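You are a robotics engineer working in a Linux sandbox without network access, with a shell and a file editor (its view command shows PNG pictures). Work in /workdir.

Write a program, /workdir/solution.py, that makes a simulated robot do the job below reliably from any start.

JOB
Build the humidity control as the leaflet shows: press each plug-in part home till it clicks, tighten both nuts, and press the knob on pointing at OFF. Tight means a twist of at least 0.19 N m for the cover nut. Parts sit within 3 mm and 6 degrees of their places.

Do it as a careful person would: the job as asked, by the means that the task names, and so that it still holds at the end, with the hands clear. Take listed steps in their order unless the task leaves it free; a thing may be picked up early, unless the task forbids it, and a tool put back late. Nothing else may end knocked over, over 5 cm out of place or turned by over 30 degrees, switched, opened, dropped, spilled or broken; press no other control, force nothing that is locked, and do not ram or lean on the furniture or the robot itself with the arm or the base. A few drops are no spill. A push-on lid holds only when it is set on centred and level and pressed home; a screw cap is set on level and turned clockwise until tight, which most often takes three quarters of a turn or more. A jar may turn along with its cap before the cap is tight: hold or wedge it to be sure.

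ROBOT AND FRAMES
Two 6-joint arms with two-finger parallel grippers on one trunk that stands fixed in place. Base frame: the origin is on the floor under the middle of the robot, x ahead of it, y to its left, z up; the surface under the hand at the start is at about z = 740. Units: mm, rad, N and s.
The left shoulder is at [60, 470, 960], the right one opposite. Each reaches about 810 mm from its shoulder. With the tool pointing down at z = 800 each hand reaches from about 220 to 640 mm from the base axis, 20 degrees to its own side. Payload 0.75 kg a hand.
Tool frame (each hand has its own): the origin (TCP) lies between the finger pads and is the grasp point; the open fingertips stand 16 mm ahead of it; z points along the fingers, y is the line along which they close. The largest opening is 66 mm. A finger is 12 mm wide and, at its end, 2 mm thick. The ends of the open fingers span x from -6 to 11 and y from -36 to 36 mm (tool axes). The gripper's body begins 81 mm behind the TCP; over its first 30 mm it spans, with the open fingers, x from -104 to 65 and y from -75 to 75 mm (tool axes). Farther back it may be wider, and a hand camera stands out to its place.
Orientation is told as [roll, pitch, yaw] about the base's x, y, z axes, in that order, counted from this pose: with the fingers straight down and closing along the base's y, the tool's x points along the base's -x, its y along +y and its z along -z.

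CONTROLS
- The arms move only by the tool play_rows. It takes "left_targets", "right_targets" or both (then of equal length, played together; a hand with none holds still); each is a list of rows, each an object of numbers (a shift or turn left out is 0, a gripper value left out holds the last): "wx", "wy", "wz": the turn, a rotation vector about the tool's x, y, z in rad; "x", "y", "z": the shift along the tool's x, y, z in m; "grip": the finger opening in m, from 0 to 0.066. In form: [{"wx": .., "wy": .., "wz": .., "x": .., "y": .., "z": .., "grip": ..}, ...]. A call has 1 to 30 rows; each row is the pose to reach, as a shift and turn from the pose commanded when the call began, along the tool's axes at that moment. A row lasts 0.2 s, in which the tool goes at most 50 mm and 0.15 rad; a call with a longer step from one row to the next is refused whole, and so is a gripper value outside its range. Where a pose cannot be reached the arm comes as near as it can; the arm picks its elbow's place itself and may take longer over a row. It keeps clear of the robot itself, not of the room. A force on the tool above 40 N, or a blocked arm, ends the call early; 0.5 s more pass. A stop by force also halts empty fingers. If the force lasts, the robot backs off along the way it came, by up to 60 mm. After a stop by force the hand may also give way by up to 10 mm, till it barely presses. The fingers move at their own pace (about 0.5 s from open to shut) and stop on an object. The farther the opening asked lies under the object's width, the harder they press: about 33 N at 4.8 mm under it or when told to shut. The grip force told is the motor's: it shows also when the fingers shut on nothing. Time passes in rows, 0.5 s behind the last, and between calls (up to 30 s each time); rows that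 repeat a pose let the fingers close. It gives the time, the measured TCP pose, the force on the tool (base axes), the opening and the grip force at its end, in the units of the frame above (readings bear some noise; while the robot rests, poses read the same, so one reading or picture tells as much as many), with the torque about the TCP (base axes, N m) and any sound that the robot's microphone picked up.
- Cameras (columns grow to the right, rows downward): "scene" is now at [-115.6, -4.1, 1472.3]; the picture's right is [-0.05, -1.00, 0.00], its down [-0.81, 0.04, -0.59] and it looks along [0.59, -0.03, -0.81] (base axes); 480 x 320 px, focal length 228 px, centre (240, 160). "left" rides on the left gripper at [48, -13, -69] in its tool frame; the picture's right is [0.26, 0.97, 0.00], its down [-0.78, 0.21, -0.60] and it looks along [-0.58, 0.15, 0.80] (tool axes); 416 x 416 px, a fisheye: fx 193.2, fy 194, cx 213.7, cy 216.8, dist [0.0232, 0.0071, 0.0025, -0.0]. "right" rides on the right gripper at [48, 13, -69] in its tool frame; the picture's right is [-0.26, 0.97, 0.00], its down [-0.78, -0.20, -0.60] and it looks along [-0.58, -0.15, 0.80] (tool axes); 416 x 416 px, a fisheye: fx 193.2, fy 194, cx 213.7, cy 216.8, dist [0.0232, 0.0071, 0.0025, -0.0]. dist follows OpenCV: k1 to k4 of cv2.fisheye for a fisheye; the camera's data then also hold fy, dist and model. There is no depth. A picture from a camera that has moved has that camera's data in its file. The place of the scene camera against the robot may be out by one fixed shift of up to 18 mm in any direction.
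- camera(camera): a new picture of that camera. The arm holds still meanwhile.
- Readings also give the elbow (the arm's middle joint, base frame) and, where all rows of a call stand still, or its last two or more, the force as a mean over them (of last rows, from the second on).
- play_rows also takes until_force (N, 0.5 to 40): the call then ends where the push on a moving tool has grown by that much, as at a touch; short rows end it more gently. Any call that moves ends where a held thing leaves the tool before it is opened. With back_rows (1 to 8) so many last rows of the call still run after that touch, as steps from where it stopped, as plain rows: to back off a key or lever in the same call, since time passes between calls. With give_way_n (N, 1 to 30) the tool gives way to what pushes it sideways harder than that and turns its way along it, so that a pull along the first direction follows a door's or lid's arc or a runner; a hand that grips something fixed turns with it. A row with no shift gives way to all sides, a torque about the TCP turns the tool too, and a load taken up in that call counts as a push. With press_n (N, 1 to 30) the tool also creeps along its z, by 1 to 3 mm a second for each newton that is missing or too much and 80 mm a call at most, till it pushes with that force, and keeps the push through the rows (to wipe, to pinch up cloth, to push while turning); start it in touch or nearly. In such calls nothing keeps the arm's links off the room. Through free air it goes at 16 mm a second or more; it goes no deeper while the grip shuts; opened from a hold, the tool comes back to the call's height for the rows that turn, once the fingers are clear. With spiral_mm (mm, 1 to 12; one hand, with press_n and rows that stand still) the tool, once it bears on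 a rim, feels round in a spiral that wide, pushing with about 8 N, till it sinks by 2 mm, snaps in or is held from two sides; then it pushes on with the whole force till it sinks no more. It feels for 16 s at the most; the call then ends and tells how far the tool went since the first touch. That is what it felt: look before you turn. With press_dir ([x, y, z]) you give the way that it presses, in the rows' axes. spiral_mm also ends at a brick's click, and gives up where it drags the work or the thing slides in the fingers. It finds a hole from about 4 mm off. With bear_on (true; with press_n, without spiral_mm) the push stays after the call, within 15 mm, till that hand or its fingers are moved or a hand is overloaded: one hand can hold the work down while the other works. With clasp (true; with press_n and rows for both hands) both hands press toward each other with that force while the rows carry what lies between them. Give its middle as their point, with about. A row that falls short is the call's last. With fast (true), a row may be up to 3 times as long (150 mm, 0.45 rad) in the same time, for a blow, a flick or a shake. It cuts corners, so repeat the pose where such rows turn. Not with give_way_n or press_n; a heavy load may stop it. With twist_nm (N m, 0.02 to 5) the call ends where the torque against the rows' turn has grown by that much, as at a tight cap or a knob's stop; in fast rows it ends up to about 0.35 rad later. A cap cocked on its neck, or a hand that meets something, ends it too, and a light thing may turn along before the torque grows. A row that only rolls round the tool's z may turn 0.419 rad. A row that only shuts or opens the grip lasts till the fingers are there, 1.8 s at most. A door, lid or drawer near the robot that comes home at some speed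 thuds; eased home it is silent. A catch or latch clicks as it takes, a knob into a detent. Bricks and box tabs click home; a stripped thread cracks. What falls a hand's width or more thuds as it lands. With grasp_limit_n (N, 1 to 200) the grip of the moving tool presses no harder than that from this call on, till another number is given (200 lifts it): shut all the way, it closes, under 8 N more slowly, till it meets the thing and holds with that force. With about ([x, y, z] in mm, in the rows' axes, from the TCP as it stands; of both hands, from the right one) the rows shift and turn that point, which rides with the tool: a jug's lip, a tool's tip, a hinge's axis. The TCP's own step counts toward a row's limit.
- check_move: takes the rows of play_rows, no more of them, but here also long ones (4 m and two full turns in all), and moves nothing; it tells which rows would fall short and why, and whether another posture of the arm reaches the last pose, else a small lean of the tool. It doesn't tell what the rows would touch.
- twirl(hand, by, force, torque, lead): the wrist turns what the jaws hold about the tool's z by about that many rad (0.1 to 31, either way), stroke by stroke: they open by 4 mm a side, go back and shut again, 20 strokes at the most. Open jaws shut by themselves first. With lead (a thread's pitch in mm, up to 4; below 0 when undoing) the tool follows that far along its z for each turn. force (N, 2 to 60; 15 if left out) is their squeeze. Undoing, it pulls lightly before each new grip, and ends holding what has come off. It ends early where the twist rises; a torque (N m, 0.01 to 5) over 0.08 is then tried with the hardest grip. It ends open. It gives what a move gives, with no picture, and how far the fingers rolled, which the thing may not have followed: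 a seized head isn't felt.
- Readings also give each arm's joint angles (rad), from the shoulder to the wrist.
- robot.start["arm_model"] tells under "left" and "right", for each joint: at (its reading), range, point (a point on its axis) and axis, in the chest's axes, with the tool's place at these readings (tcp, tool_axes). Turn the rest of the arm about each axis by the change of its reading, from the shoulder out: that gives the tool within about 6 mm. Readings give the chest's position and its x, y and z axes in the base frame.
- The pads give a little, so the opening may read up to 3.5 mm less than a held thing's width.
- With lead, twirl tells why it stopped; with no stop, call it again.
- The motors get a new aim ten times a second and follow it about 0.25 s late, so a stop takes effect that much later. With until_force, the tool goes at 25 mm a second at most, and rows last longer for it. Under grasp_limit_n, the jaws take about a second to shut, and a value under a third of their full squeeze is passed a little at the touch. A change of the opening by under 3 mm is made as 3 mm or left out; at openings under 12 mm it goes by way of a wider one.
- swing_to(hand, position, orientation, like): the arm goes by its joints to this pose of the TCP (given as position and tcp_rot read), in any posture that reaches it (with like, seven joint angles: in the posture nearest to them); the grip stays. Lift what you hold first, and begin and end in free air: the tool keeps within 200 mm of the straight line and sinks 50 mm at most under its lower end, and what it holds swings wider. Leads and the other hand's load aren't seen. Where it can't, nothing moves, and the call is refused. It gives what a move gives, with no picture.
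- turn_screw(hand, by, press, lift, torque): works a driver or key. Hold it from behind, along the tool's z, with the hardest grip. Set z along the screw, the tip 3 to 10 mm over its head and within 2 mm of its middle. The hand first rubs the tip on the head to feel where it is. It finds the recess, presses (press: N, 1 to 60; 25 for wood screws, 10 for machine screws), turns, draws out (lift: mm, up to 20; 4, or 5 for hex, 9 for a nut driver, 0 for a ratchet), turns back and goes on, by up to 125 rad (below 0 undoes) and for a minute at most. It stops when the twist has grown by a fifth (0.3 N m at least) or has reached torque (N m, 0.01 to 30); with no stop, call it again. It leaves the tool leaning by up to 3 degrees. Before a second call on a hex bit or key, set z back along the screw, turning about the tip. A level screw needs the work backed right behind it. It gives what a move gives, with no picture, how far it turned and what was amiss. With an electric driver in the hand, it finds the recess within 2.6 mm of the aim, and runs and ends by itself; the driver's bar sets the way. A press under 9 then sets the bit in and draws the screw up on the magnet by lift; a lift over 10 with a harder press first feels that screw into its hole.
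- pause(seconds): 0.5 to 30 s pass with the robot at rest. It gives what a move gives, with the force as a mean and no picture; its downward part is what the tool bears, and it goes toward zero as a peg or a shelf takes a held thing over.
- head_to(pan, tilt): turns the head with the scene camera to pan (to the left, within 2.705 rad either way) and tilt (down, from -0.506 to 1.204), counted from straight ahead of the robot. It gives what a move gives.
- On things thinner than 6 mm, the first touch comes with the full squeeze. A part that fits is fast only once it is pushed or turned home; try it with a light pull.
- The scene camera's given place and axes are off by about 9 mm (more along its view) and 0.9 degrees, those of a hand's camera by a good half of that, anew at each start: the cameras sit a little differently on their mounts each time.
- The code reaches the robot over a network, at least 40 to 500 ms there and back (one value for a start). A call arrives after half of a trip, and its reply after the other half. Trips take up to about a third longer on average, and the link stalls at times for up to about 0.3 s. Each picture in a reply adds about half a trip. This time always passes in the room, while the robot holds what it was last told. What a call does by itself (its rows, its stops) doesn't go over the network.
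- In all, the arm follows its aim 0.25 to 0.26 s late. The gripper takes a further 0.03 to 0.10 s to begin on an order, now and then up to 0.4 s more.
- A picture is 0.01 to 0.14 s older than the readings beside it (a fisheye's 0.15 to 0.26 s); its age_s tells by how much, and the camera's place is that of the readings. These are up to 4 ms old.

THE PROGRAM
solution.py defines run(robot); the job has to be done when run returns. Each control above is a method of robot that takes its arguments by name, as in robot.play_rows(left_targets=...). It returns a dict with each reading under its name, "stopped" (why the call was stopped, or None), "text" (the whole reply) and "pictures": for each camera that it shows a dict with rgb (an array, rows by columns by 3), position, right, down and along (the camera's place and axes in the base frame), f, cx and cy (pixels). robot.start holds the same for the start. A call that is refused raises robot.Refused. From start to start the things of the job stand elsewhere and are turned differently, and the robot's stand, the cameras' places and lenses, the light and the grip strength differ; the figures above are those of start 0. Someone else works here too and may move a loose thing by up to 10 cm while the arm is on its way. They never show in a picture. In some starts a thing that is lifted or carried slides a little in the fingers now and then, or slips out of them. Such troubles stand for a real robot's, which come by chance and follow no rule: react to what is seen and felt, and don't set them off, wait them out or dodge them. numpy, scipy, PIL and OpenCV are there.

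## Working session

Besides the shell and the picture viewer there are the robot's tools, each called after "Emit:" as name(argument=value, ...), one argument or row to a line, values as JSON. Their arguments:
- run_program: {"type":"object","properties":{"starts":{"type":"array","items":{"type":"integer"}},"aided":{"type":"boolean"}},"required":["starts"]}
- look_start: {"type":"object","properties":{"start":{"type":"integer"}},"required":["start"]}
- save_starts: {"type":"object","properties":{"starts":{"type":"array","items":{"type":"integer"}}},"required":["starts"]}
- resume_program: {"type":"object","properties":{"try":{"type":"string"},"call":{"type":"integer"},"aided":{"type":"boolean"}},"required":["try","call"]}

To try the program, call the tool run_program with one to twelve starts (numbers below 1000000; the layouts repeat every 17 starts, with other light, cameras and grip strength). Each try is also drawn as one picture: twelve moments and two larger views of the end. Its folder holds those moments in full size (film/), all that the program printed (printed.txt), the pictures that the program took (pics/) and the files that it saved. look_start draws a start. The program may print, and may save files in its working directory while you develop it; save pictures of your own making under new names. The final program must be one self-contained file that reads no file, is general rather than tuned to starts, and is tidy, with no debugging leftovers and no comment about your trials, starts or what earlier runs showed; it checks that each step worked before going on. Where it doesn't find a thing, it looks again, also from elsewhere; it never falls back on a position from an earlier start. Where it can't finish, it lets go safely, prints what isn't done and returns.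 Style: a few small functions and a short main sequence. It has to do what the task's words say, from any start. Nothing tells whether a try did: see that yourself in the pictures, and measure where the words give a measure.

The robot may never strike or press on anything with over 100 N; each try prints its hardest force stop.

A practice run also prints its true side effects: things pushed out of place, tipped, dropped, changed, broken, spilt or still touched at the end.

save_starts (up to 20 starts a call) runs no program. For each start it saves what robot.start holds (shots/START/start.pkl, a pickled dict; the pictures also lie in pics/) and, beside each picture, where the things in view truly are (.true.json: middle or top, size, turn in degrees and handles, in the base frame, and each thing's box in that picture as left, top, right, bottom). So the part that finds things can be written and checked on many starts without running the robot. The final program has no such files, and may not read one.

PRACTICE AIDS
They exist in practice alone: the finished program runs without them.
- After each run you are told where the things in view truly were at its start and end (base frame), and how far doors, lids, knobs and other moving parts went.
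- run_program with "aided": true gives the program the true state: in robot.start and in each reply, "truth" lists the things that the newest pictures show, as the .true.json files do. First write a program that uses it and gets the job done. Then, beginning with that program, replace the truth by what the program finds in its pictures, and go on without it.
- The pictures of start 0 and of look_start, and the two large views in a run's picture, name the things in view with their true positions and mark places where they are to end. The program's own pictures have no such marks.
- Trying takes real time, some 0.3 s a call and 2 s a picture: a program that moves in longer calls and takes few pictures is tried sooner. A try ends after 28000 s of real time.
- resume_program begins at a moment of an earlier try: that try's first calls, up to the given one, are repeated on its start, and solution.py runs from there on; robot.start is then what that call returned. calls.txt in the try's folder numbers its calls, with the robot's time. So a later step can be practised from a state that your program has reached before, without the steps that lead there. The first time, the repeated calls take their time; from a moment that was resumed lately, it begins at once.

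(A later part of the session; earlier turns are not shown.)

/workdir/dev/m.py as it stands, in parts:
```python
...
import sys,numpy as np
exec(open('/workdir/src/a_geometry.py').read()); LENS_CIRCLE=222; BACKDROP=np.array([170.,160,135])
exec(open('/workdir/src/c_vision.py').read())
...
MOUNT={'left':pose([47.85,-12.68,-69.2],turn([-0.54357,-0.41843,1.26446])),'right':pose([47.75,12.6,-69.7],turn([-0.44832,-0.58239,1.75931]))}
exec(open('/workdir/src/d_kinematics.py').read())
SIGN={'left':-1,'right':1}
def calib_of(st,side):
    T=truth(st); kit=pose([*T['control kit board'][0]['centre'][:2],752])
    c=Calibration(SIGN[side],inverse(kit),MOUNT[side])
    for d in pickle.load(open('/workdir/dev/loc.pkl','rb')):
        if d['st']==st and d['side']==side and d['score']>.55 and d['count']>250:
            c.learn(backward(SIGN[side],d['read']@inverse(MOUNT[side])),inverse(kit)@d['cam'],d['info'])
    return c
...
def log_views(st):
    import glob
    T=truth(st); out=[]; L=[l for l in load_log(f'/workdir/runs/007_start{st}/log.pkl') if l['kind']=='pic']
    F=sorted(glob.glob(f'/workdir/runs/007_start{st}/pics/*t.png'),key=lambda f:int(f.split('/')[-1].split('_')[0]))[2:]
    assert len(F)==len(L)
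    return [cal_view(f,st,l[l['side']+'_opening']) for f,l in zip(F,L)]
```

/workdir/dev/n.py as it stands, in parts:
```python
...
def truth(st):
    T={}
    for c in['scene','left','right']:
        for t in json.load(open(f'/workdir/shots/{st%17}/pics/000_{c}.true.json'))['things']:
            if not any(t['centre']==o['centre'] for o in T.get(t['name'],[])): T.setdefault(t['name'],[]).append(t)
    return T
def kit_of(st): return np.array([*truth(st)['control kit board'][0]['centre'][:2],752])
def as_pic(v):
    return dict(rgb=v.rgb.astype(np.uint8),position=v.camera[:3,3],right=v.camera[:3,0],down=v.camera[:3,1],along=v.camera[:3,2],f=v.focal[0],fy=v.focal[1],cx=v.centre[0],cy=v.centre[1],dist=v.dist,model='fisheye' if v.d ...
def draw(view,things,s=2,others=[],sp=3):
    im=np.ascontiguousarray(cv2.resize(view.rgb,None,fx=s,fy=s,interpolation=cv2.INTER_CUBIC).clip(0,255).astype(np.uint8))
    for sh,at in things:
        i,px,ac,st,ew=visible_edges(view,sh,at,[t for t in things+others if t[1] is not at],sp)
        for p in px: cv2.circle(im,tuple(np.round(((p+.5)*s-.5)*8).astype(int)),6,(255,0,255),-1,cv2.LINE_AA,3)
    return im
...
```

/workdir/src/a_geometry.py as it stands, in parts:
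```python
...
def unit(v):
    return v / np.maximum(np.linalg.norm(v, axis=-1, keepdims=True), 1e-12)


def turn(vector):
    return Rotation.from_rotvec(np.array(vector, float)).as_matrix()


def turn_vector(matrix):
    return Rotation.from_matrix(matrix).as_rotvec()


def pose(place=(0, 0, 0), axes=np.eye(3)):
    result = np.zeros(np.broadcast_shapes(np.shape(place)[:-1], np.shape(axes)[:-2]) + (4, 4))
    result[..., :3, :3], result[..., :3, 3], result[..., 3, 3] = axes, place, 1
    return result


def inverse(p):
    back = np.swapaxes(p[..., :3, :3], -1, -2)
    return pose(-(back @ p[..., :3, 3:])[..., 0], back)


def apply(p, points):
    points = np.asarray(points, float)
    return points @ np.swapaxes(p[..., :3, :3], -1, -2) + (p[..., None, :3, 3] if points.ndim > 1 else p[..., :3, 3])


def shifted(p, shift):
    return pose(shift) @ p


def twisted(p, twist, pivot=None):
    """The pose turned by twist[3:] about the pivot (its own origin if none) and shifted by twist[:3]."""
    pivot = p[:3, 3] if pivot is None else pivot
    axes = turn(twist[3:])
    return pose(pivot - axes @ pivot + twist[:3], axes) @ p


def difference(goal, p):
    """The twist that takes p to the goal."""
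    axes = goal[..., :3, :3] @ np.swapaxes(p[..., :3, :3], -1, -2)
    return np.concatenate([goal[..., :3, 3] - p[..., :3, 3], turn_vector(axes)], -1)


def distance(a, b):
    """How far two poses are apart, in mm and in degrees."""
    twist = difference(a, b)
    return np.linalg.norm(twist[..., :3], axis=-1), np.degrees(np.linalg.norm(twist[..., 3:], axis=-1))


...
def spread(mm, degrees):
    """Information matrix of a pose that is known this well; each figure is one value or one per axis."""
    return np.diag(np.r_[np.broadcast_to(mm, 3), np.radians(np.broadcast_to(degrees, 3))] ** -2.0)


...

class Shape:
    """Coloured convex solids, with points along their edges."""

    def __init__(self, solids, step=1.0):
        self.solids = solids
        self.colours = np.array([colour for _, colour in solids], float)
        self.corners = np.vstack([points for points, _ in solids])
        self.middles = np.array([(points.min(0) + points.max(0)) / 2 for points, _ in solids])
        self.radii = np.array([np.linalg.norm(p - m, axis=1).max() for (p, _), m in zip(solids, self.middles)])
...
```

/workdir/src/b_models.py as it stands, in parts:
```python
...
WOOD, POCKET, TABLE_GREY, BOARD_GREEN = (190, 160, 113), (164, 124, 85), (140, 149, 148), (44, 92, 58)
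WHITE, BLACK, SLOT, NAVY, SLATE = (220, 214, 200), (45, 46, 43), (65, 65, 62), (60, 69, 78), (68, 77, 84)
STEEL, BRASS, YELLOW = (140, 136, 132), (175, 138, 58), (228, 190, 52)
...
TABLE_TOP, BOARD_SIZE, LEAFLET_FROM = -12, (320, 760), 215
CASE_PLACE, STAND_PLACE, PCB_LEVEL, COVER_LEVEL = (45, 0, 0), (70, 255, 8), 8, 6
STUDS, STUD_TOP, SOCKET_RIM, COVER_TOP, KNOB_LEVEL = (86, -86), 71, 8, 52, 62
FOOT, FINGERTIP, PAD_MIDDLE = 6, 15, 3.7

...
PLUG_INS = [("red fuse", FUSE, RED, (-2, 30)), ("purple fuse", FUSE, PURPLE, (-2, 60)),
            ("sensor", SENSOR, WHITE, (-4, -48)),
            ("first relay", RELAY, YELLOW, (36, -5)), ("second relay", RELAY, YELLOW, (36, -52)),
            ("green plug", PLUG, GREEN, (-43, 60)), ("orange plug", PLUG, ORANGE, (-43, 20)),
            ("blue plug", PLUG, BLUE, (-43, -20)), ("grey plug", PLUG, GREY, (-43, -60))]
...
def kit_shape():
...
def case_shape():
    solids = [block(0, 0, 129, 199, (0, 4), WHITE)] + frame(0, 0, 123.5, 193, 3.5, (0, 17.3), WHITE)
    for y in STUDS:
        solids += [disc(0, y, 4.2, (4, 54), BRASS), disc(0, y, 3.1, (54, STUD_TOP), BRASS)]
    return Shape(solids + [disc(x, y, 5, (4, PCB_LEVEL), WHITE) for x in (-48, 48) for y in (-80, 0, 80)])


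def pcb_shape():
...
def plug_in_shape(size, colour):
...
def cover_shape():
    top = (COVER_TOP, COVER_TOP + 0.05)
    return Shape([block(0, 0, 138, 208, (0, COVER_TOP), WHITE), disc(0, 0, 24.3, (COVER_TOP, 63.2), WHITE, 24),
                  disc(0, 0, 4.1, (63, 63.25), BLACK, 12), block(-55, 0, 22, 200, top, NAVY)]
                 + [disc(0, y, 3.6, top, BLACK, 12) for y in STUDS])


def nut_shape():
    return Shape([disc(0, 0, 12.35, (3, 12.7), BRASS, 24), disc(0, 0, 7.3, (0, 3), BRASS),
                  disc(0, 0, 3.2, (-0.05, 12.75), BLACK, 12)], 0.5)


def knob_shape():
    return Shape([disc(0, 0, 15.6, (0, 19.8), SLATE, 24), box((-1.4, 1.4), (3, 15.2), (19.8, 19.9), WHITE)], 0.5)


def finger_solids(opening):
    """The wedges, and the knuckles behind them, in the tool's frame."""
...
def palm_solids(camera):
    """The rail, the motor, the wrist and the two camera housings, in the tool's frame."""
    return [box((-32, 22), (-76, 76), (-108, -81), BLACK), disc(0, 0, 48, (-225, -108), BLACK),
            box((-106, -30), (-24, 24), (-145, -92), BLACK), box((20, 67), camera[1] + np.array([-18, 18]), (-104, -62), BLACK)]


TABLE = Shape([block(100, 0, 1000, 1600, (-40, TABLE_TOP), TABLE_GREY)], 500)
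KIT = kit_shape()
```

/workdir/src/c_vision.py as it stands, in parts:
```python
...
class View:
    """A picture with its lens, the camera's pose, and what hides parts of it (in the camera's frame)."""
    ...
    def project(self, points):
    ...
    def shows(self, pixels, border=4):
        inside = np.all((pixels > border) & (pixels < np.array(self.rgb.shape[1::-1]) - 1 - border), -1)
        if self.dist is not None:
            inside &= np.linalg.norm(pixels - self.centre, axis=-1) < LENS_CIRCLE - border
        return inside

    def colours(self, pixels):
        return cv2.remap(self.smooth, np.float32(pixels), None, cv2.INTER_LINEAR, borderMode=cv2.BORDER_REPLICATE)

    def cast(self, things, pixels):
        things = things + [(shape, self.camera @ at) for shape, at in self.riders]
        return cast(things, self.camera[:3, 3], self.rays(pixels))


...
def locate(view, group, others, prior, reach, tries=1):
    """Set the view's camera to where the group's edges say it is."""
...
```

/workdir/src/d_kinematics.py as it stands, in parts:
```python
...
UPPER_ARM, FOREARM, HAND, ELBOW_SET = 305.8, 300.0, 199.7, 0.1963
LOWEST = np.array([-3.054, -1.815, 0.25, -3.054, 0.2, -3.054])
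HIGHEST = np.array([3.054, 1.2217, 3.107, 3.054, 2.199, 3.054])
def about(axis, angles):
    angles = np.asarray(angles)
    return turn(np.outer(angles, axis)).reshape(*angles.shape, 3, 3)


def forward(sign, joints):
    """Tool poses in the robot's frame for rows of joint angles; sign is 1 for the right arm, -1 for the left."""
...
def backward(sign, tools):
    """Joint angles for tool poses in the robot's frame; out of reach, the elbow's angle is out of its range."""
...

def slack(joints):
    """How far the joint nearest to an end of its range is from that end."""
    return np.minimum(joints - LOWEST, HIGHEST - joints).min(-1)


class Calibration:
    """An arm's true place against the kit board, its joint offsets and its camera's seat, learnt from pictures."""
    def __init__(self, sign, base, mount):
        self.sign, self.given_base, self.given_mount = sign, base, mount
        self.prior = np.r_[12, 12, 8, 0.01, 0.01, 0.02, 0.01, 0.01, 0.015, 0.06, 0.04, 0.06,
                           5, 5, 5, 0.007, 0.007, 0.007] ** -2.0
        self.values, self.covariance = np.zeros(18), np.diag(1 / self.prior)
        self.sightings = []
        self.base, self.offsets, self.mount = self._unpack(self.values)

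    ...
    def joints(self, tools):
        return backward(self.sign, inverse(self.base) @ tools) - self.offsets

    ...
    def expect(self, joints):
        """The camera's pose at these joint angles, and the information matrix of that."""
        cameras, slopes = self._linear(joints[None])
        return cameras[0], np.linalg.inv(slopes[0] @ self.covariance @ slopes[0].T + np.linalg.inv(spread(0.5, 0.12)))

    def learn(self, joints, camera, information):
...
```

View /workdir/v/a.png

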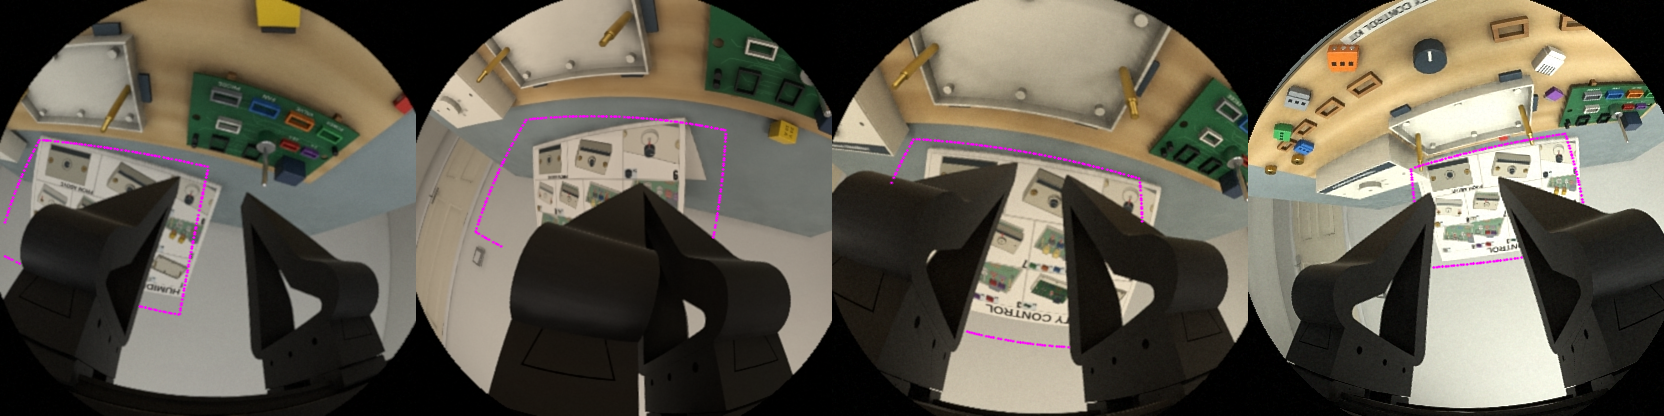

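```bash
cd /workdir; python - <<'E'
import re
s=open('src/d_kinematics.py').read()
s=s.replace("self.prior = np.r_[12, 12, 8, 0.01, 0.01, 0.02,","self.prior = np.r_[25, 25, 8, 0.01, 0.01, 0.03,")
s=s.replace("LOWEST = np.array([-3.054, -1.815, 0.25,","LOWEST = np.array([-3.054, -1.815, 0.36,")
s=s.replace('''def slack(joints):''','''def jacobian(sign, joints):
    return difference(forward(sign, joints + 1e-5 * np.eye(6)), forward(sign, joints)).T / 1e-5


def slack(joints):''')
open('src/d_kinematics.py','w').write(s)
s=open('src/a_geometry.py').read()
s=s.replace('''class Shape:''','''def skin(solids, step):
    """Points about a step apart all over the solids' faces, and their corners."""
    points = []
    for corners, _ in solids:
        for a, b, c in corners[ConvexHull(corners).simplices]:
            count = int(2 * np.linalg.norm([b - a, c - b, a - c], axis=1).max() / step) + 1
            u, v = np.array(np.tril_indices(count + 1))[..., None] / count
            points.append(a + u * (b - a) + v * (c - b))
    points = np.vstack(points)
    _, first = np.unique(np.round(points / step), axis=0, return_index=True)
    return np.vstack([points[first]] + [corners for corners, _ in solids])


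class Shape:''')
open('src/a_geometry.py','w').write(s)
E
cat > src/e_arm.py <<'E'


# ---------------------------------------------------------------- moving an arm

class Setback(Exception):
    """A step did not go as planned."""


class Arm:
    """One arm. Its joints stick, so each is aimed past its goal by a lead that is learnt for either direction."""

    def __init__(self, robot, name, kit):
        self.robot, self.name, self.sign = robot, name, 1 if name == "right" else -1
        self.read(robot.start)
        self.seat = inverse(forward(self.sign, self.joints)) @ View(robot.start["pictures"][name]).camera
        self.model = Calibration(self.sign, inverse(kit), self.seat)
        self.drift = np.eye(4)
        self.aim = self.joints
        self.leads = np.array([[-3, -14, -3, -4, -4, -4], [3, 4, 14, 4, 4, 4]]) / 1000
        self.load, self.hold = None, None

    @property
    def tool(self):
        return self.drift @ self.model.tool(self.joints)

    def joints_for(self, tools):
        return self.model.joints(inverse(self.drift) @ tools)

    def read(self, reply):
        self.reply, self.opening = reply, reply[self.name + "_opening"]
        self.joints = np.delete(reply[self.name + "_joint angles"], 2)
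        axes = Rotation.from_euler("xyz", reply[self.name + "_tcp_rot"]).as_matrix() * (-1, 1, -1)
        self.refine(pose(reply[self.name + "_position"], axes), 0.0005)

    def refine(self, tool, joint_error):
        """Sharpen the coarse joint readings with the reading of the tool's pose."""
        slopes = jacobian(self.sign, self.joints)
        pulls = slopes.T @ spread(0.1, 0.07)
        miss = difference(tool, forward(self.sign, self.joints))
        self.joints = self.joints + np.linalg.solve(pulls @ slopes + np.eye(6) / joint_error ** 2, pulls @ miss)

    def play(self, aims, grips=None, **options):
        """Play rows of aimed joint angles, each with a finger opening if grips are given."""
        for first in range(0, len(aims), 30):
            batch = np.array(aims[first:first + 30])
            steps = inverse(forward(self.sign, self.aim)) @ forward(self.sign, batch)
            table = np.c_[steps[:, :3, 3] / 1000, turn_vector(steps[:, :3, :3])]
            if grips is not None:
                table = np.c_[table, np.clip(np.broadcast_to(grips, len(aims))[first:first + 30], 0, 66) / 1000]
            rows = [dict(zip(("x", "y", "z", "wx", "wy", "wz", "grip"), row)) for row in table.tolist()]
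            self.read(self.robot.play_rows(**{self.name + "_targets": rows}, **options))
            self.aim = batch[-1]
            if self.reply["stopped"]:
                self.aim = self.joints
                raise Setback(f"the {self.name} arm was stopped: {self.reply['stopped']}")

    def between(self, start, end, pace):
        """Joint angles up to the end, so that the tool goes at most pace mm, or 1/300 of that in rad, a row."""
        tools = forward(self.sign, np.linspace(start, end, 21))
        mm, degrees = distance(tools[1:], tools[:-1])
        count = int(np.ceil(20 * max(mm.max(), 300 * np.radians(degrees.max()), 1e-6) / pace))
        return list(np.linspace(start, end, count + 1)[1:])

    def sweep(self, route, pace=36, grip=None):
        """Go briskly through a list of joint angles."""
        aims = [self.aim] + [np.minimum(joints + self.leads.mean(0), HIGHEST - 0.002) for joints in route]
        self.play([row for a, b in zip(aims, aims[1:]) for row in self.between(a, b, pace)], grip)

    def step(self, tool, pace=8, learn=True, grip=None):
        """Go slowly to a pose nearby, then slacken the aim so that the joints do not creep on."""
        goal = self.joints_for(tool)
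        if slack(goal) < 0:
            raise Setback(f"the {self.name} arm cannot reach there")
        way, rest = goal - self.joints, self.leads.mean(0)
        pushed = np.stack([way < -0.0005, way > 0.0005])
        lead = np.select(pushed, self.leads, rest)
        aims = self.between(self.joints + lead, goal + lead, pace) + [goal + lead] * 2 + [goal + rest]
        aims = np.minimum(aims, HIGHEST - 0.002)
        self.play(self.between(self.aim, aims[0], 30) + list(aims[1:]), grip)
        if learn:
            found = np.clip(aims[-2] - self.joints, self.leads - 0.01, self.leads + 0.01)
            self.leads = np.where(pushed, np.clip(found, -0.04, 0.04), self.leads)

    def settle(self, tool, within=0.6, tries=5):
        for _ in range(tries):
            mm, degrees = distance(tool, self.tool)
            if mm < within and degrees < within:
                break
            self.step(tool)

    def grip(self, opening, force=200):
        self.play([self.aim] * 2, opening, grasp_limit_n=force)
E
cat > src/f_parts.py <<'E'


# ---------------------------------------------------------------- the parts, and the ways to hold them

def grasps(pinches, leans):
    """Tool poses, widths and costs for (closing axis, width, point, cost) pinches, leaning about that axis."""
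    tools, widths, costs = [], [], []
    for closing, width, point, cost in pinches:
        down = -X if abs(closing[2]) > 0.5 else -Z
        along = about(closing, np.radians(leans)) @ down
        axes = np.stack([np.cross(closing, along), np.broadcast_to(closing, along.shape), along], -1)
        tools += list(pose(point - axes @ (PAD_MIDDLE, 0, FINGERTIP - BITE), axes))
        widths, costs = widths + [width] * len(leans), costs + [cost] * len(leans)
    return np.array(tools), np.array(widths), np.array(costs)


def round_pinches(diameter, height, cost=0.0, count=24):
    return [(axes[:, 0], diameter, Z * height, cost) for axes in about(Z, np.arange(count) * 2 * np.pi / count)]


class Part:
    """A part: its shape and colour, how it can be held and can lie, where it belongs, and where it is."""

    def __init__(self, name, shape, colour, ways, rests, twins, seat):
        self.name, self.shape, self.colour = name, shape, colour
        self.grasps, self.widths, self.costs = ways
        self.middle = (shape.corners.min(0) + shape.corners.max(0)) / 2
        self.size = np.ptp(shape.corners, axis=0)
        self.small = self.size.max() < 50
        self.rests = turn(np.radians(rests))
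        self.twins = pose(axes=about(Z, np.arange(twins) * 2 * np.pi / twins))
        self.skin = skin(shape.solids[:2], 3 if self.small else 6)
        self.seat, self.pose, self.information, self.fitted = seat, None, None, False

    def resting(self, axes, x, y, level):
        """Poses with these axes, the middle over x and y and the lowest corner at that level."""
        place = -axes @ self.middle + (x, y, 0)
        place[..., 2] = level - (axes[..., 2, :] @ self.shape.corners.T).min(-1)
        return pose(place, axes)


def plug_in(name, size, colour, socket):
    depth, width, height = size
    pinches = [(side * axis, across, Z * level, cost + extra) for side in (-1, 1)
               for axis, across, cost in ((Y, width, 0), (X, depth, 0.3))
               for level, extra in ((height - 10, 0), (height - 5, 0.6))]
    pinches += [(side * Z, height, Z * height / 2, 1) for side in (-1, 1)]
    rests = [(0, 0, 0), (0, 90, 0), (90, 0, 0), (180, 0, 0)]
    return Part(name, plug_in_shape(size, colour), colour, grasps(pinches, np.arange(-180, 180, 10)), rests, 2,
                pose((*socket, 2)))


def all_parts():
    upright, leans = [(0, 0, 0)], np.arange(-60, 61, 10)
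    pcb = Part("circuit board", pcb_shape(), BOARD_GREEN, grasps(round_pinches(22, 11), leans), upright, 1,
               pose(Z * PCB_LEVEL))
    cover = Part("cover", cover_shape(), WHITE, grasps(round_pinches(48.6, 59), leans), upright, 1, pose(Z * COVER_LEVEL))
    nuts = [Part(f"{side} nut", nut_shape(), BRASS, grasps(round_pinches(24.7, 8), np.arange(-180, 180, 10)),
                 upright + [(90, 0, 0), (180, 0, 0)], 24, pose((0, y, COVER_LEVEL + COVER_TOP)))
            for side, y in zip(("left", "right"), STUDS)]
    knob = Part("knob", knob_shape(), SLATE, grasps(round_pinches(31.2, 11), np.arange(-180, 180, 10)),
                upright + [(90, 0, 0), (180, 0, 0)], 1, pose(Z * (COVER_LEVEL + KNOB_LEVEL)))
    return pcb, [plug_in(*row) for row in PLUG_INS], cover, nuts, knob
E
sed -i 's/^FOOT, FINGERTIP, PAD_MIDDLE = 6, 15, 3.7/FOOT, FINGERTIP, PAD_MIDDLE, BITE = 6, 15, 3.7, 1.5/' src/b_models.py
```

```text
(no output)
```

```bash
cd /workdir; cat > src/g_plan.py <<'E'


# ---------------------------------------------------------------- planning where a hand can go

MARGINS, CROWDING = (0, 1, 2, 3.5, 6, 10), np.array([np.inf, 6, 2.5, 1, 0.4, 0.1, 0])
TAKE_GAP, RELEASE_GAP, SAFE_LEVEL, REGRASP_COST = 9, 5, 105, 5


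class Relief:
    """The heights of things seen from above, a cell a millimetre, grown by each of the margins."""
    CORNER, CELLS = np.array([-400, -640]), np.array([800, 1280])

    def __init__(self, things):
        self.heights = np.full(self.CELLS, -500, np.float32)
        solids = [apply(at, corners) for shape, at in things for corners, _ in shape.solids]
        for corners in sorted(solids, key=lambda points: points[:, 2].max()):
            outline = cv2.convexHull(np.int32((corners[:, :2] - self.CORNER)[:, ::-1] * 8))
            cv2.fillConvexPoly(self.heights, outline, corners[:, 2].max(), shift=3)
        brushes = [np.uint8(np.hypot(*np.mgrid[-10:11, -10:11]) <= margin) for margin in MARGINS]
        self.layers = np.dstack([cv2.dilate(self.heights, b) + 0.4 * m for b, m in zip(brushes, MARGINS)])

    def cells(self, points):
        return tuple(np.moveaxis(np.clip(np.int32(points[..., :2] - self.CORNER + 0.5), 0, self.CELLS - 1), -1, 0))

    def crowding(self, points):
        """A cost for each cloud of points that grows as it nears something, and is infinite if it touches."""
        return CROWDING[(points[..., 2:] > self.layers[self.cells(points)]).all(-2).sum(-1)]

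    def free_spots(self):
        """The roomiest place on the kit board in each of several bands across it."""
        room = cv2.distanceTransform(np.uint8(self.heights < 0.5) & np.uint8(self.heights > -0.5), cv2.DIST_L2, 5)
        x, y = np.mgrid[-135:91:5, -350:351:5].reshape(2, -1)
        room = room[self.cells(np.c_[x, y])]
        best = [np.argmax(room * (np.abs(y - band) <= 50) * (1 + (x < -40))) for band in range(-300, 301, 100)]
        return [(x[i], y[i]) for i in best + [np.argmax(room * (y < 0))]]


class Hand:
    """Points all over a gripper."""

    def __init__(self, camera):
        wedges, knuckles = finger_solids(0)
        self.palm = palm_solids(camera)
        groups = [(skin(wedges[k:k + 1], 2.5), side) for k, side in enumerate((-1, 1))]
        groups += [(skin(knuckles[k::2], 6), side) for k, side in enumerate((-1, 1))] + [(skin(self.palm, 9), 0)]
        self.points = np.vstack([points for points, _ in groups])
        self.sides = np.concatenate([np.full(len(points), side) for points, side in groups])
        self.hull = self.cloud(66)[ConvexHull(self.cloud(66)).vertices]

    def cloud(self, openings):
        return self.points + (np.asarray(openings)[..., None] * self.sides / 2)[..., None] * Y

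    def lowest(self, tools):
        return (tools[..., 2, :3] @ self.hull.T).min(-1) + tools[..., 2, 3]


def tilt(tools):
    return np.degrees(np.arccos(np.clip(-tools[..., 2, 2], -1, 1)))


def leaning(bearings, tilts):
    """Tool axes for every bearing and tilt (degrees) with the fingers closing level, the camera below and above."""
    axes = about(Z, np.radians(bearings))[:, None, None] @ about(Y, np.pi - np.radians(tilts))[:, None]
    return (axes @ about(Z, [0, np.pi])).reshape(-1, 3, 3)


def posture_cost(arm, tools, floor=TABLE_TOP):
    """A cost for each tool pose that grows near the ends of the joints' ranges, and is infinite beyond them."""
    cost = np.full(tools.shape[:-2], np.inf)
    likely = (tilt(tools) < 66) & (arm.hand.lowest(tools) > floor)
    tools = tools[likely]
    margin = np.minimum(slack(arm.model.joints(tools)), 3 * slack(arm.model.joints(shifted(tools, 50 * Z))))
    cost[likely] = np.where(margin > 0.012, 0.05 / np.maximum(margin, 0.012) + (tilt(tools) / 55) ** 4, np.inf)
    return cost


def resting_places(part, relief):
    """Poses in which the part could be put down for another grasp, and how unsteady each is."""
    yaws = about(Z, np.radians(np.arange(0, 360, 30 if part.small else 15)))
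    poses, costs = [], []
    for rest in part.rests:
        extent = np.abs(rest) @ part.size
        for x, y in relief.free_spots():
            places = part.resting(yaws @ rest, x, y, 0)
            room = relief.crowding(apply(shifted(places, 4.2 * Z), part.skin))
            poses += list(places[room < 0.5])
            costs += list(room[room < 0.5] + 2 * max(extent[2] / extent[:2].min() - 1, 0) ** 2)
    return np.reshape(poses, (-1, 4, 4)), np.array(costs)


def plan(arms, part, relief, goals):
    """The next move on the cheapest way to a goal: arm, grasp, opening, the pose to carry the part to, and
    whether that is a goal. If an arm holds the part, the way begins with that hold."""
    holder = next((arm for arm in arms if arm.load is part), None)
    ways = np.concatenate([part.grasps, [inverse(holder.hold)]]) if holder else part.grasps
    widths, way_costs = np.r_[part.widths, holder.opening if holder else []], np.r_[part.costs, [0] * bool(holder)]
    skews = np.array([0, -10, 10, -20, 20, -30, 30] if len(part.twins) == 2 and not holder else [0])
    starts = np.array([twisted(part.pose, np.r_[0, 0, 0, 0, 0, np.radians(skew)], part.centre) for skew in skews])
    places, place_costs = resting_places(part, relief)
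    states = np.concatenate([starts, goals, places])
    first_goal, first_place = len(starts), len(starts) + len(goals)
    gaps = np.r_[TAKE_GAP + 0.4 * np.abs(skews), [RELEASE_GAP] * len(goals), [TAKE_GAP] * len(places)]
    tools = states[:, None] @ ways
    floors = np.where(np.arange(len(states)) < first_place, TABLE_TOP, 0.5)[:, None]
    costs = np.stack([posture_cost(arm, tools, floors) + way_costs for arm in arms], 1)
    costs[:first_goal] += (skews[:, None, None] / 10) ** 2 * 1.5 + (tools[:first_goal, None, :, 2, 1] / 0.5) ** 4
    checked = np.zeros(len(states), bool)
    if holder:
        costs[0], checked[0] = np.inf, True
        costs[0, arms.index(holder), -1] = 0
        costs[1:, 1 - arms.index(holder), -1] = np.inf
    while True:
        route = cheapest_route(costs.reshape(len(states), -1), first_goal, first_place, place_costs + REGRASP_COST)
        fresh = [state for state, _ in route if not checked[state]]
        if not fresh:
            break
        for arm, row in zip(arms, costs[fresh[0]]):
            open_to = np.flatnonzero(np.isfinite(row))
            for some in np.array_split(open_to, 1 + len(open_to) // 40):
                row[some] += relief.crowding(apply(tools[fresh[0], some], arm.hand.cloud(widths[some] + gaps[fresh[0]])))
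        checked[fresh[0]] = True
    (start, action), (end, _) = route[:2]
    arm, way = divmod(action, len(ways))
    return (arms[arm], inverse(part.pose) @ tools[start, way], widths[way] + gaps[start], states[end], end < first_place)


def cheapest_route(costs, first_goal, first_place, place_costs):
    """(state, grasp) pairs from a start to a goal, where costs[state, grasp] is paid at both ends of each move."""
    to_go = np.full((5, len(costs)), np.inf)
    to_go[:, first_goal:first_place] = 0
    holding = [(costs + to_go[0, :, None]).min(0)]
    for stops in range(1, len(to_go)):
        to_go[stops, first_place:] = (costs[first_place:] + holding[-1]).min(1) + place_costs
        holding.append((costs + to_go[stops, :, None]).min(0))
    state = (costs[:first_goal] + holding[-1]).min(1).argmin()
    if not np.isfinite(costs[state] + holding[-1]).any():
        raise Setback("no way was found to take it there")
    route = []
    for stops in reversed(range(len(to_go))):
        route.append((state, (costs[state] + holding[stops]).argmin()))
        state = (costs[:, route[-1][1]] + to_go[stops]).argmin()
        if state < first_place:
            return route + [(state, None)]
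E
python - <<'E'
s=open('/workdir/src/f_parts.py').read()
s=s.replace('''    def resting(self''','''    @property
    def centre(self):
        return apply(self.pose, self.middle)

    def resting(self''')
open('/workdir/src/f_parts.py','w').write(s)
s=open('/workdir/src/e_arm.py').read()
s=s.replace("        self.drift = np.eye(4)\n","        self.hand, self.drift = Hand(self.seat[:3, 3]), np.eye(4)\n")
open('/workdir/src/e_arm.py','w').write(s)
s=open('/workdir/src/b_models.py').read()
s=s.replace("KIT = kit_shape()","KIT = kit_shape()\nWALLS = Shape([box((LEAFLET_FROM - 3, 500), (-250, 250), (-12, 400), WHITE), box((-500, -345), (-700, 700), (-12, 400), BLACK)], 500)")
open('/workdir/src/b_models.py','w').write(s)
E
cd dev; cat > t28.py <<'E'
from n import *
P=pickle.load(open('poses7.pkl','rb')); print(type(P),list(P)[:20] if not isinstance(P,dict) else {k:(list(v) if isinstance(v,dict) else np.shape(v)) for k,v in list(P.items())[:3]})
E
python t28.py; cat t24.py | head -40
```

```text
<class 'dict'> {(0, 'plug-in relay'): (2, 4, 4), (0, 'red fuse'): (1, 4, 4), (0, 'purple fuse'): (1, 4, 4)}
from n import *
W=pickle.load(open('W7.pkl','rb')); CASE,PCB=case_shape(),pcb_shape()
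th=[(KIT,np.eye(4)),(CASE,pose(CASE_PLACE)),(PCB,pose(STAND_PLACE)),(TABLE,np.eye(4))]
SH={'plug-in relay':plug_in_shape(RELAY,YELLOW),'red fuse':plug_in_shape(FUSE,RED),'purple fuse':plug_in_shape(FUSE,PURPLE),'humidity sensor':plug_in_shape(SENSOR,WHITE),'cover nut':nut_shape(),'control knob':knob_shape(),'control cover':cover_shape()}
for n,c in zip(['green','orange','blue','grey'],[GREEN,ORANGE,BLUE,GREY]): SH[n+' terminal plug']=plug_in_shape(PLUG,c)
px=np.stack(np.meshgrid(np.arange(416),np.arange(416)),-1).reshape(-1,2).astype(float); S={}; poses={}
for st in W:
    T=truth(st); things=[]
    for n,s in SH.items():
        for t in T.get(n,[]):
            c=np.array(t['centre'])-kit_of(st); mid=(s.corners.min(0)+s.corners.max(0))/2
            vs=[v for v in W[st] if v.shows(v.project(c[None]),20)[0] and v.cast([],v.project(c[None]))[3][0]<0]
            vs=sorted(vs,key=lambda v:np.linalg.norm(v.camera[:3,3]-c))[:5]; best=[]
            for r in [X*np.radians(t['tilt']),Y*np.radians(t['tilt'])]:
                for a in range(0,360,90 if n!='control knob' else 20):
                    R=turn(Z*np.radians(t['yaw']+a))@turn(r); f=Fit(vs,[(s,pose(c-R@mid,R))],th,spread(1,4),4,c); best.append((f.score,a,f.pose))
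            b=max(best,key=lambda b:b[0])
            if b[0]>.55: things.append((s,b[2])); poses.setdefault((st,n),[]).append(b[2])
            else: print('miss',st,n,b[0])
    for v in W[st][::2]:
        d,c,n,o=v.cast(th+things,px); P=v.camera[:3,3]+v.rays(px)*np.where(np.isfinite(d),d,1e4)[:,None]
        key=(c@[1,7,31]+np.round(n*3)@[1000,10000,100000]).reshape(416,416).astype(np.float32); flat=(cv2.dilate(key,np.ones((3,3)))==cv2.erode(key,np.ones((3,3)))).ravel()
        ok=v.shows(px)&flat&(np.abs(P[:,0])<200)&(np.abs(P[:,1])<450)&(d<300); rgb=v.smooth.reshape(-1,3)
        m=ok&np.all(c==WOOD,1)&(n[:,2]>.9)
        if m.sum()<2000: continue
        g=np.median(rgb[m],0)/(190,160,113)
        for oi in np.unique(o[ok]):
          for a in np.unique(c[ok&(o==oi)],axis=0):
            for top in(1,0):
                m=ok&(o==oi)&np.all(c==a,1)&((n[:,2]>.9) if top else (n[:,2]<.3))
                if m.sum()>12 and oi<len(th+things): S.setdefault((tuple(a),oi>=4,top),[]).append(np.median(rgb[m],0)/g)
names={tuple(map(float,v)):k for k,v in list(globals().items()) if k.isupper() and isinstance(v,tuple) and len(v)==3}
for k in sorted(S,key=lambda k:(names[k[0]],k[1],-k[2])):
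    a=np.array(S[k]); o=a[np.argsort(a.sum(1))]; n=len(o); print(names[k[0]],'part' if k[1] else '','top' if k[2] else 'side',n,*[o[int(n*f):int(n*(f+.1))+1].mean(0).round().astype(int) for f in(0,.2,.45,.7,.9)])
pickle.dump(poses,open('poses7.pkl','wb'))
```

```bash
cd /workdir; cat > src/h_bench.py <<'E'


# ---------------------------------------------------------------- what is known of the work, and looking at it

def find_kit(picture):
    """The kit board's rough pose in the robot's frame, from the head's picture."""
    view, step, level = View(picture), 5, 752
    x, y = np.mgrid[200:900:step, -750:750:step]
    rgb = view.colours(view.project(np.stack([x, y, np.full(x.shape, level)], -1)))
    warmth = (rgb[..., 0] - rgb[..., 2]) / (rgb.max(-1) + 10)
    wood = np.clip((warmth - 0.18) * 10, -1, 1) * (rgb.max(-1) > 70)
    u, v = np.mgrid[-230:231:step, -440:441:step]
    found = []
    for yaw in np.radians(np.arange(-12, 13, 2)):
        outside = np.maximum(np.abs(u * np.cos(yaw) + v * np.sin(yaw)) - BOARD_SIZE[0] / 2,
                             np.abs(v * np.cos(yaw) - u * np.sin(yaw)) - BOARD_SIZE[1] / 2)
        rim = np.float32(-np.clip(outside / step, -1, 1) * np.clip(6 - np.abs(outside) / step, 0, 1))
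        scores = cv2.filter2D(wood, -1, rim, borderType=cv2.BORDER_CONSTANT)
        found.append((scores.max(), x.flat[scores.argmax()], y.flat[scores.argmax()], yaw))
    _, x, y, yaw = max(found)
    return pose((x, y, level), turn(Z * yaw))


def in_frame(axes, information):
    both = np.kron(np.eye(2), axes)
    return both @ information @ both.T


def reach_for(view, point, information):
    """How many pixels off an edge near this point may be."""
    deviations = np.sqrt(np.diag(np.linalg.inv(information)))
    return float(np.clip(500 * deviations[:3].max() / np.linalg.norm(point - view.camera[:3, 3])
                         + 400 * deviations[3:].max() * (1 if point is view.camera[:3, 3] else 0.2), 4, 32))


class Bench:
    """The arms, the parts and what has been seen of them."""

    def __init__(self, robot):
        kit = find_kit(robot.start["pictures"]["scene"])
        self.robot, self.arms = robot, [Arm(robot, name, kit) for name in ("left", "right")]
        self.pcb, self.plug_ins, self.cover, self.nuts, self.knob = all_parts()
        self.case = Part("case", case_shape(), WHITE, (None, None, None), [(0, 0, 0)], 1, None)
        self.case.pose, self.case.fitted, self.pcb.pose = pose(CASE_PLACE), True, pose(STAND_PLACE)
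        self.parts = [self.case, self.pcb, *self.plug_ins, self.cover, *self.nuts, self.knob]
        for arm in self.arms:
            self.place_view(arm, robot.start["pictures"][arm.name], fingers=True)

    def things(self, *without):
        """(shape, pose) pairs of the kit board, the table and the parts that lie about or are fitted."""
        without += tuple(arm.load for arm in self.arms)
        return [(KIT, np.eye(4)), (TABLE, np.eye(4))] + [
            (part.shape, part.pose) for part in self.parts if part.pose is not None and part not in without]

    def relief(self, *without):
        return Relief(self.things(*without) + [(WALLS, np.eye(4))])

    def look(self, arm, fingers=False):
        return self.place_view(arm, self.robot.camera(camera=arm.name)["pictures"][arm.name], fingers)

    def place_view(self, arm, picture, fingers):
        """Work out from where a hand's picture was taken, and so where that hand truly is."""
        view = View(picture)
        arm.refine(view.camera @ inverse(arm.seat), 0.01)
        wedges, knuckles = finger_solids(arm.opening)
        if fingers:
            view.camera, view.riders = arm.model.mount, [(Shape(knuckles, 50), inverse(arm.model.mount))]
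            fit = locate(view, [(Shape(wedges), np.eye(4))], [], spread(4, 0.4), 24, 6)
            if fit.score > 0.45:
                arm.model.learn(np.full(6, np.nan), view.camera, fit.information)
        view.camera, prior = arm.model.expect(arm.joints)
        view.riders = [(Shape(wedges + knuckles, 50), inverse(arm.model.mount))]
        if arm.load:
            view.riders.append((arm.load.shape, inverse(arm.model.mount) @ arm.hold))
            prior = np.linalg.inv(np.linalg.inv(prior) + np.linalg.inv(spread(0.8, 0.2)) * (not arm.load.small))
        marks = [part for part in (self.case, self.pcb, self.cover)
                 if part.pose is not None and part is not arm.load and (part.fitted or part is self.pcb)]
        kit, *others = self.things(*marks)
        mm, rad = np.sqrt(np.diag(np.linalg.inv(prior))).reshape(2, 3).max(1)
        reach = float(np.clip(500 * (mm / max(view.camera[2, 3], 80) + rad), 5, 32))
        fit = locate(view, [kit] + [(part.shape, part.pose) for part in marks], others, prior, reach, 1 + int(reach) // 3)
        view.placed = fit.score > 0.45 and fit.count > 150
        if view.placed and not (arm.load and not arm.load.small):
            arm.model.learn(arm.joints, view.camera, fit.information)
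        arm.drift = view.camera @ inverse(arm.model.tool(arm.joints) @ arm.model.mount)
        return view

    def refit(self, part, views, prior, reach=6):
        """Sharpen a part's pose from views; returns how well its edges were seen there."""
        fit = Fit(views, [(part.shape, part.pose)], self.things(part), prior, reach, part.centre, 1.5 if part.small else 2.5)
        if fit.score > 0.45:
            part.pose, part.information = fit.pose, fit.information + prior
        return fit.score

    def check_hold(self, arm, mm=3, degrees=6):
        """Look how the hand holds its load; returns the view."""
        view, part = self.look(arm), arm.load
        view.riders.pop()
        part.pose = arm.tool @ arm.hold
        prior = in_frame(arm.tool[:3, :3], spread((mm, 1, mm), (degrees / 3, degrees, degrees / 3)))
        fit = Fit([view], [(part.shape, part.pose)], self.things(), prior, 4 * mm + 2, apply(arm.tool, 10 * Z), 2)
        view.hold_score = fit.score
        if fit.score > 0.4:
            part.pose, arm.hold = fit.pose, inverse(arm.tool) @ fit.pose
        return view

    # -------- going places

    def lowest(self, arm, tools):
        lowest = arm.hand.lowest(tools)
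        if arm.load:
            lowest = np.minimum(lowest, apply(tools @ arm.hold, arm.load.shape.corners)[..., 2].min(-1))
        return lowest

    def ascent(self, arm, tool, level):
        """Joint angles from a pose straight up till all of the hand is over that level, or as far as it reaches."""
        rise = max(level - self.lowest(arm, tool), 0)
        joints = arm.joints_for(shifted(tool, np.linspace(0, rise, 2 + int(rise / 25))[:, None] * Z))
        return list(joints[np.cumprod(np.r_[True, slack(joints[1:]) > -0.1]) > 0].clip(LOWEST - 0.1, HIGHEST))

    def travel(self, arm, tool, grip=None):
        """Go up, across and down to a pose; the fingers take the new opening on the way."""
        for other in self.arms:
            if other is not arm:
                self.park(other)
        for level in SAFE_LEVEL + np.array([0, 30, 60, 100]):
            up, down = self.ascent(arm, arm.tool, level), self.ascent(arm, tool, level)[::-1]
            across = arm.model.tool(np.linspace(up[-1], down[0], 20))
            if self.lowest(arm, across).min() > SAFE_LEVEL - 12:
                break
        if len(up) > 1 and distance(arm.model.tool(up[-1]), arm.tool)[0] > 3:
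            arm.sweep(up[1:], 25)
        arm.drift = np.eye(4)
        arm.sweep(down[:max(len(down) - 1, 1)], 36, grip)
        arm.step(tool, 15)

    def park(self, arm):
        home = backward(arm.sign, pose((250, -470 * arm.sign, 1010), leaning([0], [0])[0]))
        if np.abs(arm.joints - home).max() > 0.1:
            arm.sweep(self.ascent(arm, arm.tool, 170)[1:], 30)
            arm.sweep([home])

    def viewpoint(self, arm, target, along, apart):
        """A cost and a tool pose from which the camera sees the target from about this direction and distance."""
        axes = leaning(np.arange(0, 360, 15), (0, 10, 20, 30, 40, 50))
        tools = pose(target - axes @ (arm.seat[:3, 3] + Z * apart), axes)
        costs = posture_cost(arm, tools, SAFE_LEVEL - 15) + 20 * (1 - axes[:, :, 2] @ unit(np.array(along)))
        costs += 0.2 * np.abs(arm.model.joints(tools) - arm.joints).max(1)
        costs[apply(tools, arm.hand.hull)[..., 0].max(1) > LEAFLET_FROM - 15] = np.inf
        return costs.min(), tools[costs.argmin()]

    def survey(self):
        """Views of the whole kit board, from which the arms also learn how they differ from their readings."""
        views = []
        for arm in self.arms:
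            side = -arm.sign
            for k, (x, y, forward_lean, inward_lean) in enumerate(SURVEY):
                _, tool = self.viewpoint(arm, np.array([x, side * y, 0]), (forward_lean, -side * inward_lean, -1), 240)
                self.travel(arm, tool, (66, 40, 66, 20)[k % 4])
                views.append(self.look(arm, fingers=k < 4))
        return [view for view in views if view.placed]


SURVEY = [(-100, 60, 0.3, 0.3), (-110, 200, -0.3, 0), (-110, 350, 0, 0.4), (-100, 330, 0.6, -0.2), (80, 360, 0.3, 0.3),
          (80, 150, 0.3, 0.2), (-60, 160, 0.2, -0.4)]
E
cat > dev/h.py <<'E'
"experiment harness"
import sys; sys.path.insert(0,'/workdir/dev')
from n import *
import n as N, os
class Tap:
    def __init__(s,robot,n0=0): s._r=robot; s.n=n0; s.start=robot.start; s.Refused=robot.Refused; s.log=[]; s.verbose=False
    def __getattr__(s,name):
        if name.startswith('_'): raise AttributeError(name)
        f=getattr(s._r,name)
        def g(*a,**k):
            try: r=f(*a,**k)
            except s.Refused as e: print('REFUSED',name,e); raise
            s.n+=1
            extra={a:b for a,b in r.items() if not a.startswith(('left_','right_','chest','head')) and a not in('stopped','text','time','pictures','truth','taken')}
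            if extra or r['stopped']: print(f'   #{s.n}',r['stopped'] or '',extra)
            if s.verbose and name!='camera': print('   |',' | '.join(l for l in r['text'].split('\n') if not l.startswith(('left_','right_','chest','head','time'))))
            if 'truth' in r: s.truth=r['truth']
            return r
        return g
    def __getstate__(s): return {}
def checkpoint(b,name,**more):
    pickle.dump((b,b.robot.n,more),open(f'ck_{name}.pkl','wb')); print('CK',name,'call',b.robot.n)
def restore(robot,path):
    b,n,more=pickle.load(open('/workdir/runs/'+path,'rb')); t=Tap(robot,n); b.robot=t
    for a in b.arms: a.robot=t
    return b,more
def show(b,arm,tag='',goal=None):
    r=arm.reply; s=f"{tag} #{b.robot.n} t{r['time']:.0f} tcp{arm.tool[:3,3].round(1)} e{((arm.joints-arm.aim)*1e3).round().astype(int)} F{np.array(r[arm.name+'_contact_force']).round()} M{np.array(r[arm.name+'_wrist_torque']).round(2)} op{arm.opening}"
    if goal is not None: s+=f" err{(difference(arm.tool,goal)*[1,1,1,57.3,57.3,57.3]).round(1)}"
    print(s)
def tw(a,b): return (difference(a,b)*[1,1,1,57.3,57.3,57.3]).round(2)
def snap(b,view,name,things=None):
    im=draw(view,things if things is not None else [(p.shape,p.pose) for p in b.parts if p.pose is not None],2,sp=4)
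    cv2.imwrite(f'my_{name}.png',im[:,:,::-1])
def truth_poses(b,st,views):
    "rough poses from the saved truth, sharpened by fits"
    T=truth(st); names={'red fuse':'red fuse','purple fuse':'purple fuse','sensor':'humidity sensor','knob':'control knob','cover':'control cover'}
    for p in [b.cover]+b.plug_ins+b.nuts+[b.knob]:
        n=names.get(p.name) or ('plug-in relay' if 'relay' in p.name else 'cover nut' if 'nut' in p.name else p.name.replace('plug','terminal plug'))
        if not T.get(n): continue
        t=T[n].pop(0); c=np.array(t['centre'])-kit_of(st); best=[]
        vs=[v for v in views if v.shows(v.project(c[None]),20)[0] and v.cast([],v.project(c[None]))[3][0]<0]
        vs=sorted(vs,key=lambda v:np.linalg.norm(v.camera[:3,3]-c))[:4]
        for r in [X*np.radians(t['tilt']),Y*np.radians(t['tilt'])][:1+(t['tilt']>0)]:
            for a in range(0,360,90 if p.name!='knob' else 20):
                R=turn(Z*np.radians(t['yaw']+a))@turn(r); f=Fit(vs,[(p.shape,pose(c-R@p.middle,R))],b.things(p),spread(1,4),4,c); best.append((f.score,a,f.pose))
        s,a,p.pose=max(best,key=lambda b:b[0]); print(p.name,round(s,2),len(vs),(p.centre-c).round(1),end='; ')
    print()
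E
cat > dev/x1.py <<'E'
from h import *
def run(robot):
    st=int(os.getcwd().split('start')[-1]); t=time.process_time()
    b=Bench(Tap(robot)); views=b.survey(); print(len(views),'views',time.process_time()-t)
    for a in b.arms: print(a.name,a.model.values[:3].round(1),(a.model.values[3:12]*1e3).round(),a.model.values[12:15].round(1),(a.leads*1e3).round().tolist())
    pickle.dump([as_pic(v)|dict(riders=v.riders) for v in views],open('survey.pkl','wb'))
    print('pcb',b.refit(b.pcb,views,spread((2,2,.3),(.1,.1,1))),tw(b.pcb.pose,pose(STAND_PLACE)),'case',b.refit(b.case,views,spread((1,1,.1),(.05,.05,.5))),tw(b.case.pose,pose(CASE_PLACE)))
    truth_poses(b,st,views); checkpoint(b,'survey')
E
cat > solution.py <<'E'
import sys; sys.path.insert(0,'/workdir/dev')
from x1 import run
E
cd dev; cat > t29.py <<'E'
from h import *
class R: 
    Refused=Exception
for st in (0,5,15):
    r=R(); r.start=pickle.load(open(f'../shots/{st}/start.pkl','rb')); t=time.time(); b=Bench(r); print(time.time()-t,len(b.arms[0].hand.points))
    for arm in b.arms:
        side=-arm.sign
        print([ (round(c,1),T[:3,3].round().tolist(),round(tilt(T))) for c,T in [b.viewpoint(arm,np.array([x,side*y,0]),(f,-side*i,-1),240) for x,y,f,i in SURVEY]])
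    t=time.time(); rel=b.relief(b.pcb); print(time.time()-t,rel.free_spots()); a,g,o,to,ok=plan(b.arms,b.pcb,rel,(b.case.pose@b.pcb.seat)[None]); print(time.time()-t,a.name,g.round(2),o,ok)
E
python t29.py
```

```text
1.9177896976470947 3759
[(np.float64(0.3), [-100.0, 79.0, 177.0], 20), (np.float64(0.2), [-6.0, 213.0, 144.0], 20), (np.float64(0.3), [-123.0, 454.0, 144.0], 20), (np.float64(0.4), [-146.0, 331.0, 172.0], 30), (np.float64(0.3), [-3.0, 424.0, 144.0], 20), (np.float64(0.3), [75.0, 168.0, 177.0], 20), (np.float64(0.3), [-78.0, 155.0, 177.0], 20)]
[(np.float64(0.3), [-101.0, -78.0, 176.0], 20), (np.float64(0.3), [-34.0, -212.0, 160.0], 10), (np.float64(0.3), [-122.0, -453.0, 144.0], 20), (np.float64(0.4), [-146.0, -330.0, 171.0], 30), (np.float64(0.4), [-1.0, -424.0, 144.0], 20), (np.float64(0.3), [74.0, -167.0, 176.0], 20), (np.float64(0.4), [-77.0, -154.0, 176.0], 20)]
0.06396293640136719 [(np.int64(40), np.int64(-260)), (np.int64(40), np.int64(-250)), (np.int64(-45), np.int64(-150)), (np.int64(-95), np.int64(0)), (np.int64(-45), np.int64(135)), (np.int64(40), np.int64(235)), (np.int64(40), np.int64(250)), (np.int64(40), np.int64(-260))]
0.27874279022216797 left [[ 0.24 -0.97  0.09 -2.09]
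 [-0.91 -0.26 -0.33  7.82]
 [ 0.34  0.   -0.94 22.42]
 [ 0.    0.    0.    1.  ]] 31.0 True
3.4330029487609863 3759
[(np.float64(0.3), [-100.0, 79.0, 177.0], 20), (np.float64(0.4), [-33.0, 213.0, 160.0], 10), (np.float64(0.3), [-123.0, 453.0, 144.0], 20), (np.float64(0.4), [-146.0, 331.0, 172.0], 30), (np.float64(0.3), [-2.0, 424.0, 144.0], 20), (np.float64(0.4), [75.0, 168.0, 177.0], 20), (np.float64(0.3), [-78.0, 155.0, 177.0], 20)]
[(np.float64(0.3), [-101.0, -79.0, 176.0], 20), (np.float64(0.3), [-34.0, -212.0, 160.0], 10), (np.float64(0.3), [-122.0, -453.0, 144.0], 20), (np.float64(0.4), [-146.0, -330.0, 171.0], 30), (np.float64(0.4), [-1.0, -424.0, 144.0], 20), (np.float64(0.3), [74.0, -168.0, 176.0], 20), (np.float64(0.4), [-78.0, -154.0, 176.0], 20)]
0.04991459846496582 [(np.int64(40), np.int64(-260)), (np.int64(40), np.int64(-250)), (np.int64(-45), np.int64(-150)), (np.int64(-95), np.int64(0)), (np.int64(-45), np.int64(135)), (np.int64(40), np.int64(235)), (np.int64(40), np.int64(250)), (np.int64(40), np.int64(-260))]
0.20422697067260742 left [[-0.54  0.71  0.45 -4.13]
 [ 0.54  0.71 -0.45  4.13]
 [-0.64  0.   -0.77 23.72]
 [ 0.    0.    0.    1.  ]] 31.0 True
1.0605394840240479 3759
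[(np.float64(0.3), [-101.0, 78.0, 177.0], 20), (np.float64(0.4), [-39.0, 232.0, 160.0], 10), (np.float64(0.3), [-122.0, 453.0, 144.0], 20), (np.float64(0.4), [-146.0, 330.0, 172.0], 30), (np.float64(0.4), [79.0, 378.0, 177.0], 20), (np.float64(0.7), [48.0, 182.0, 172.0], 30), (np.float64(0.8), [-78.0, 164.0, 177.0], 20)]
[(np.float64(0.3), [-100.0, -78.0, 177.0], 20), (np.float64(0.3), [-6.0, -213.0, 143.0], 20), (np.float64(0.3), [-123.0, -454.0, 143.0], 20), (np.float64(0.4), [-145.0, -331.0, 172.0], 30), (np.float64(0.3), [-2.0, -424.0, 143.0], 20), (np.float64(0.3), [75.0, -167.0, 177.0], 20), (np.float64(0.4), [-77.0, -155.0, 177.0], 20)]
0.04212546348571777 [(np.int64(40), np.int64(-260)), (np.int64(40), np.int64(-250)), (np.int64(-45), np.int64(-150)), (np.int64(-95), np.int64(0)), (np.int64(-45), np.int64(135)), (np.int64(40), np.int64(235)), (np.int64(40), np.int64(250)), (np.int64(40), np.int64(-260))]Traceback (most recent call last):
  File "/workdir/dev/t29.py", line 9, in <module>
    t=time.time(); rel=b.relief(b.pcb); print(time.time()-t,rel.free_spots()); a,g,o,to,ok=plan(b.arms,b.pcb,rel,(b.case.pose@b.pcb.seat)[None]); print(time.time()-t,a.name,g.round(2),o,ok)
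                                                                                           ~~~~^^^^^^^^^^^^^^^^^^^^^^^^^^^^^^^^^^^^^^^^^^^^^^^^^
  File "/workdir/src/g_plan.py", line 113, in plan
    route = cheapest_route(costs.reshape(len(states), -1), first_goal, first_place, place_costs + REGRASP_COST)
  File "/workdir/src/g_plan.py", line 137, in cheapest_route
    raise Setback("no way was found to take it there")
n.Setback: no way was found to take it there
```

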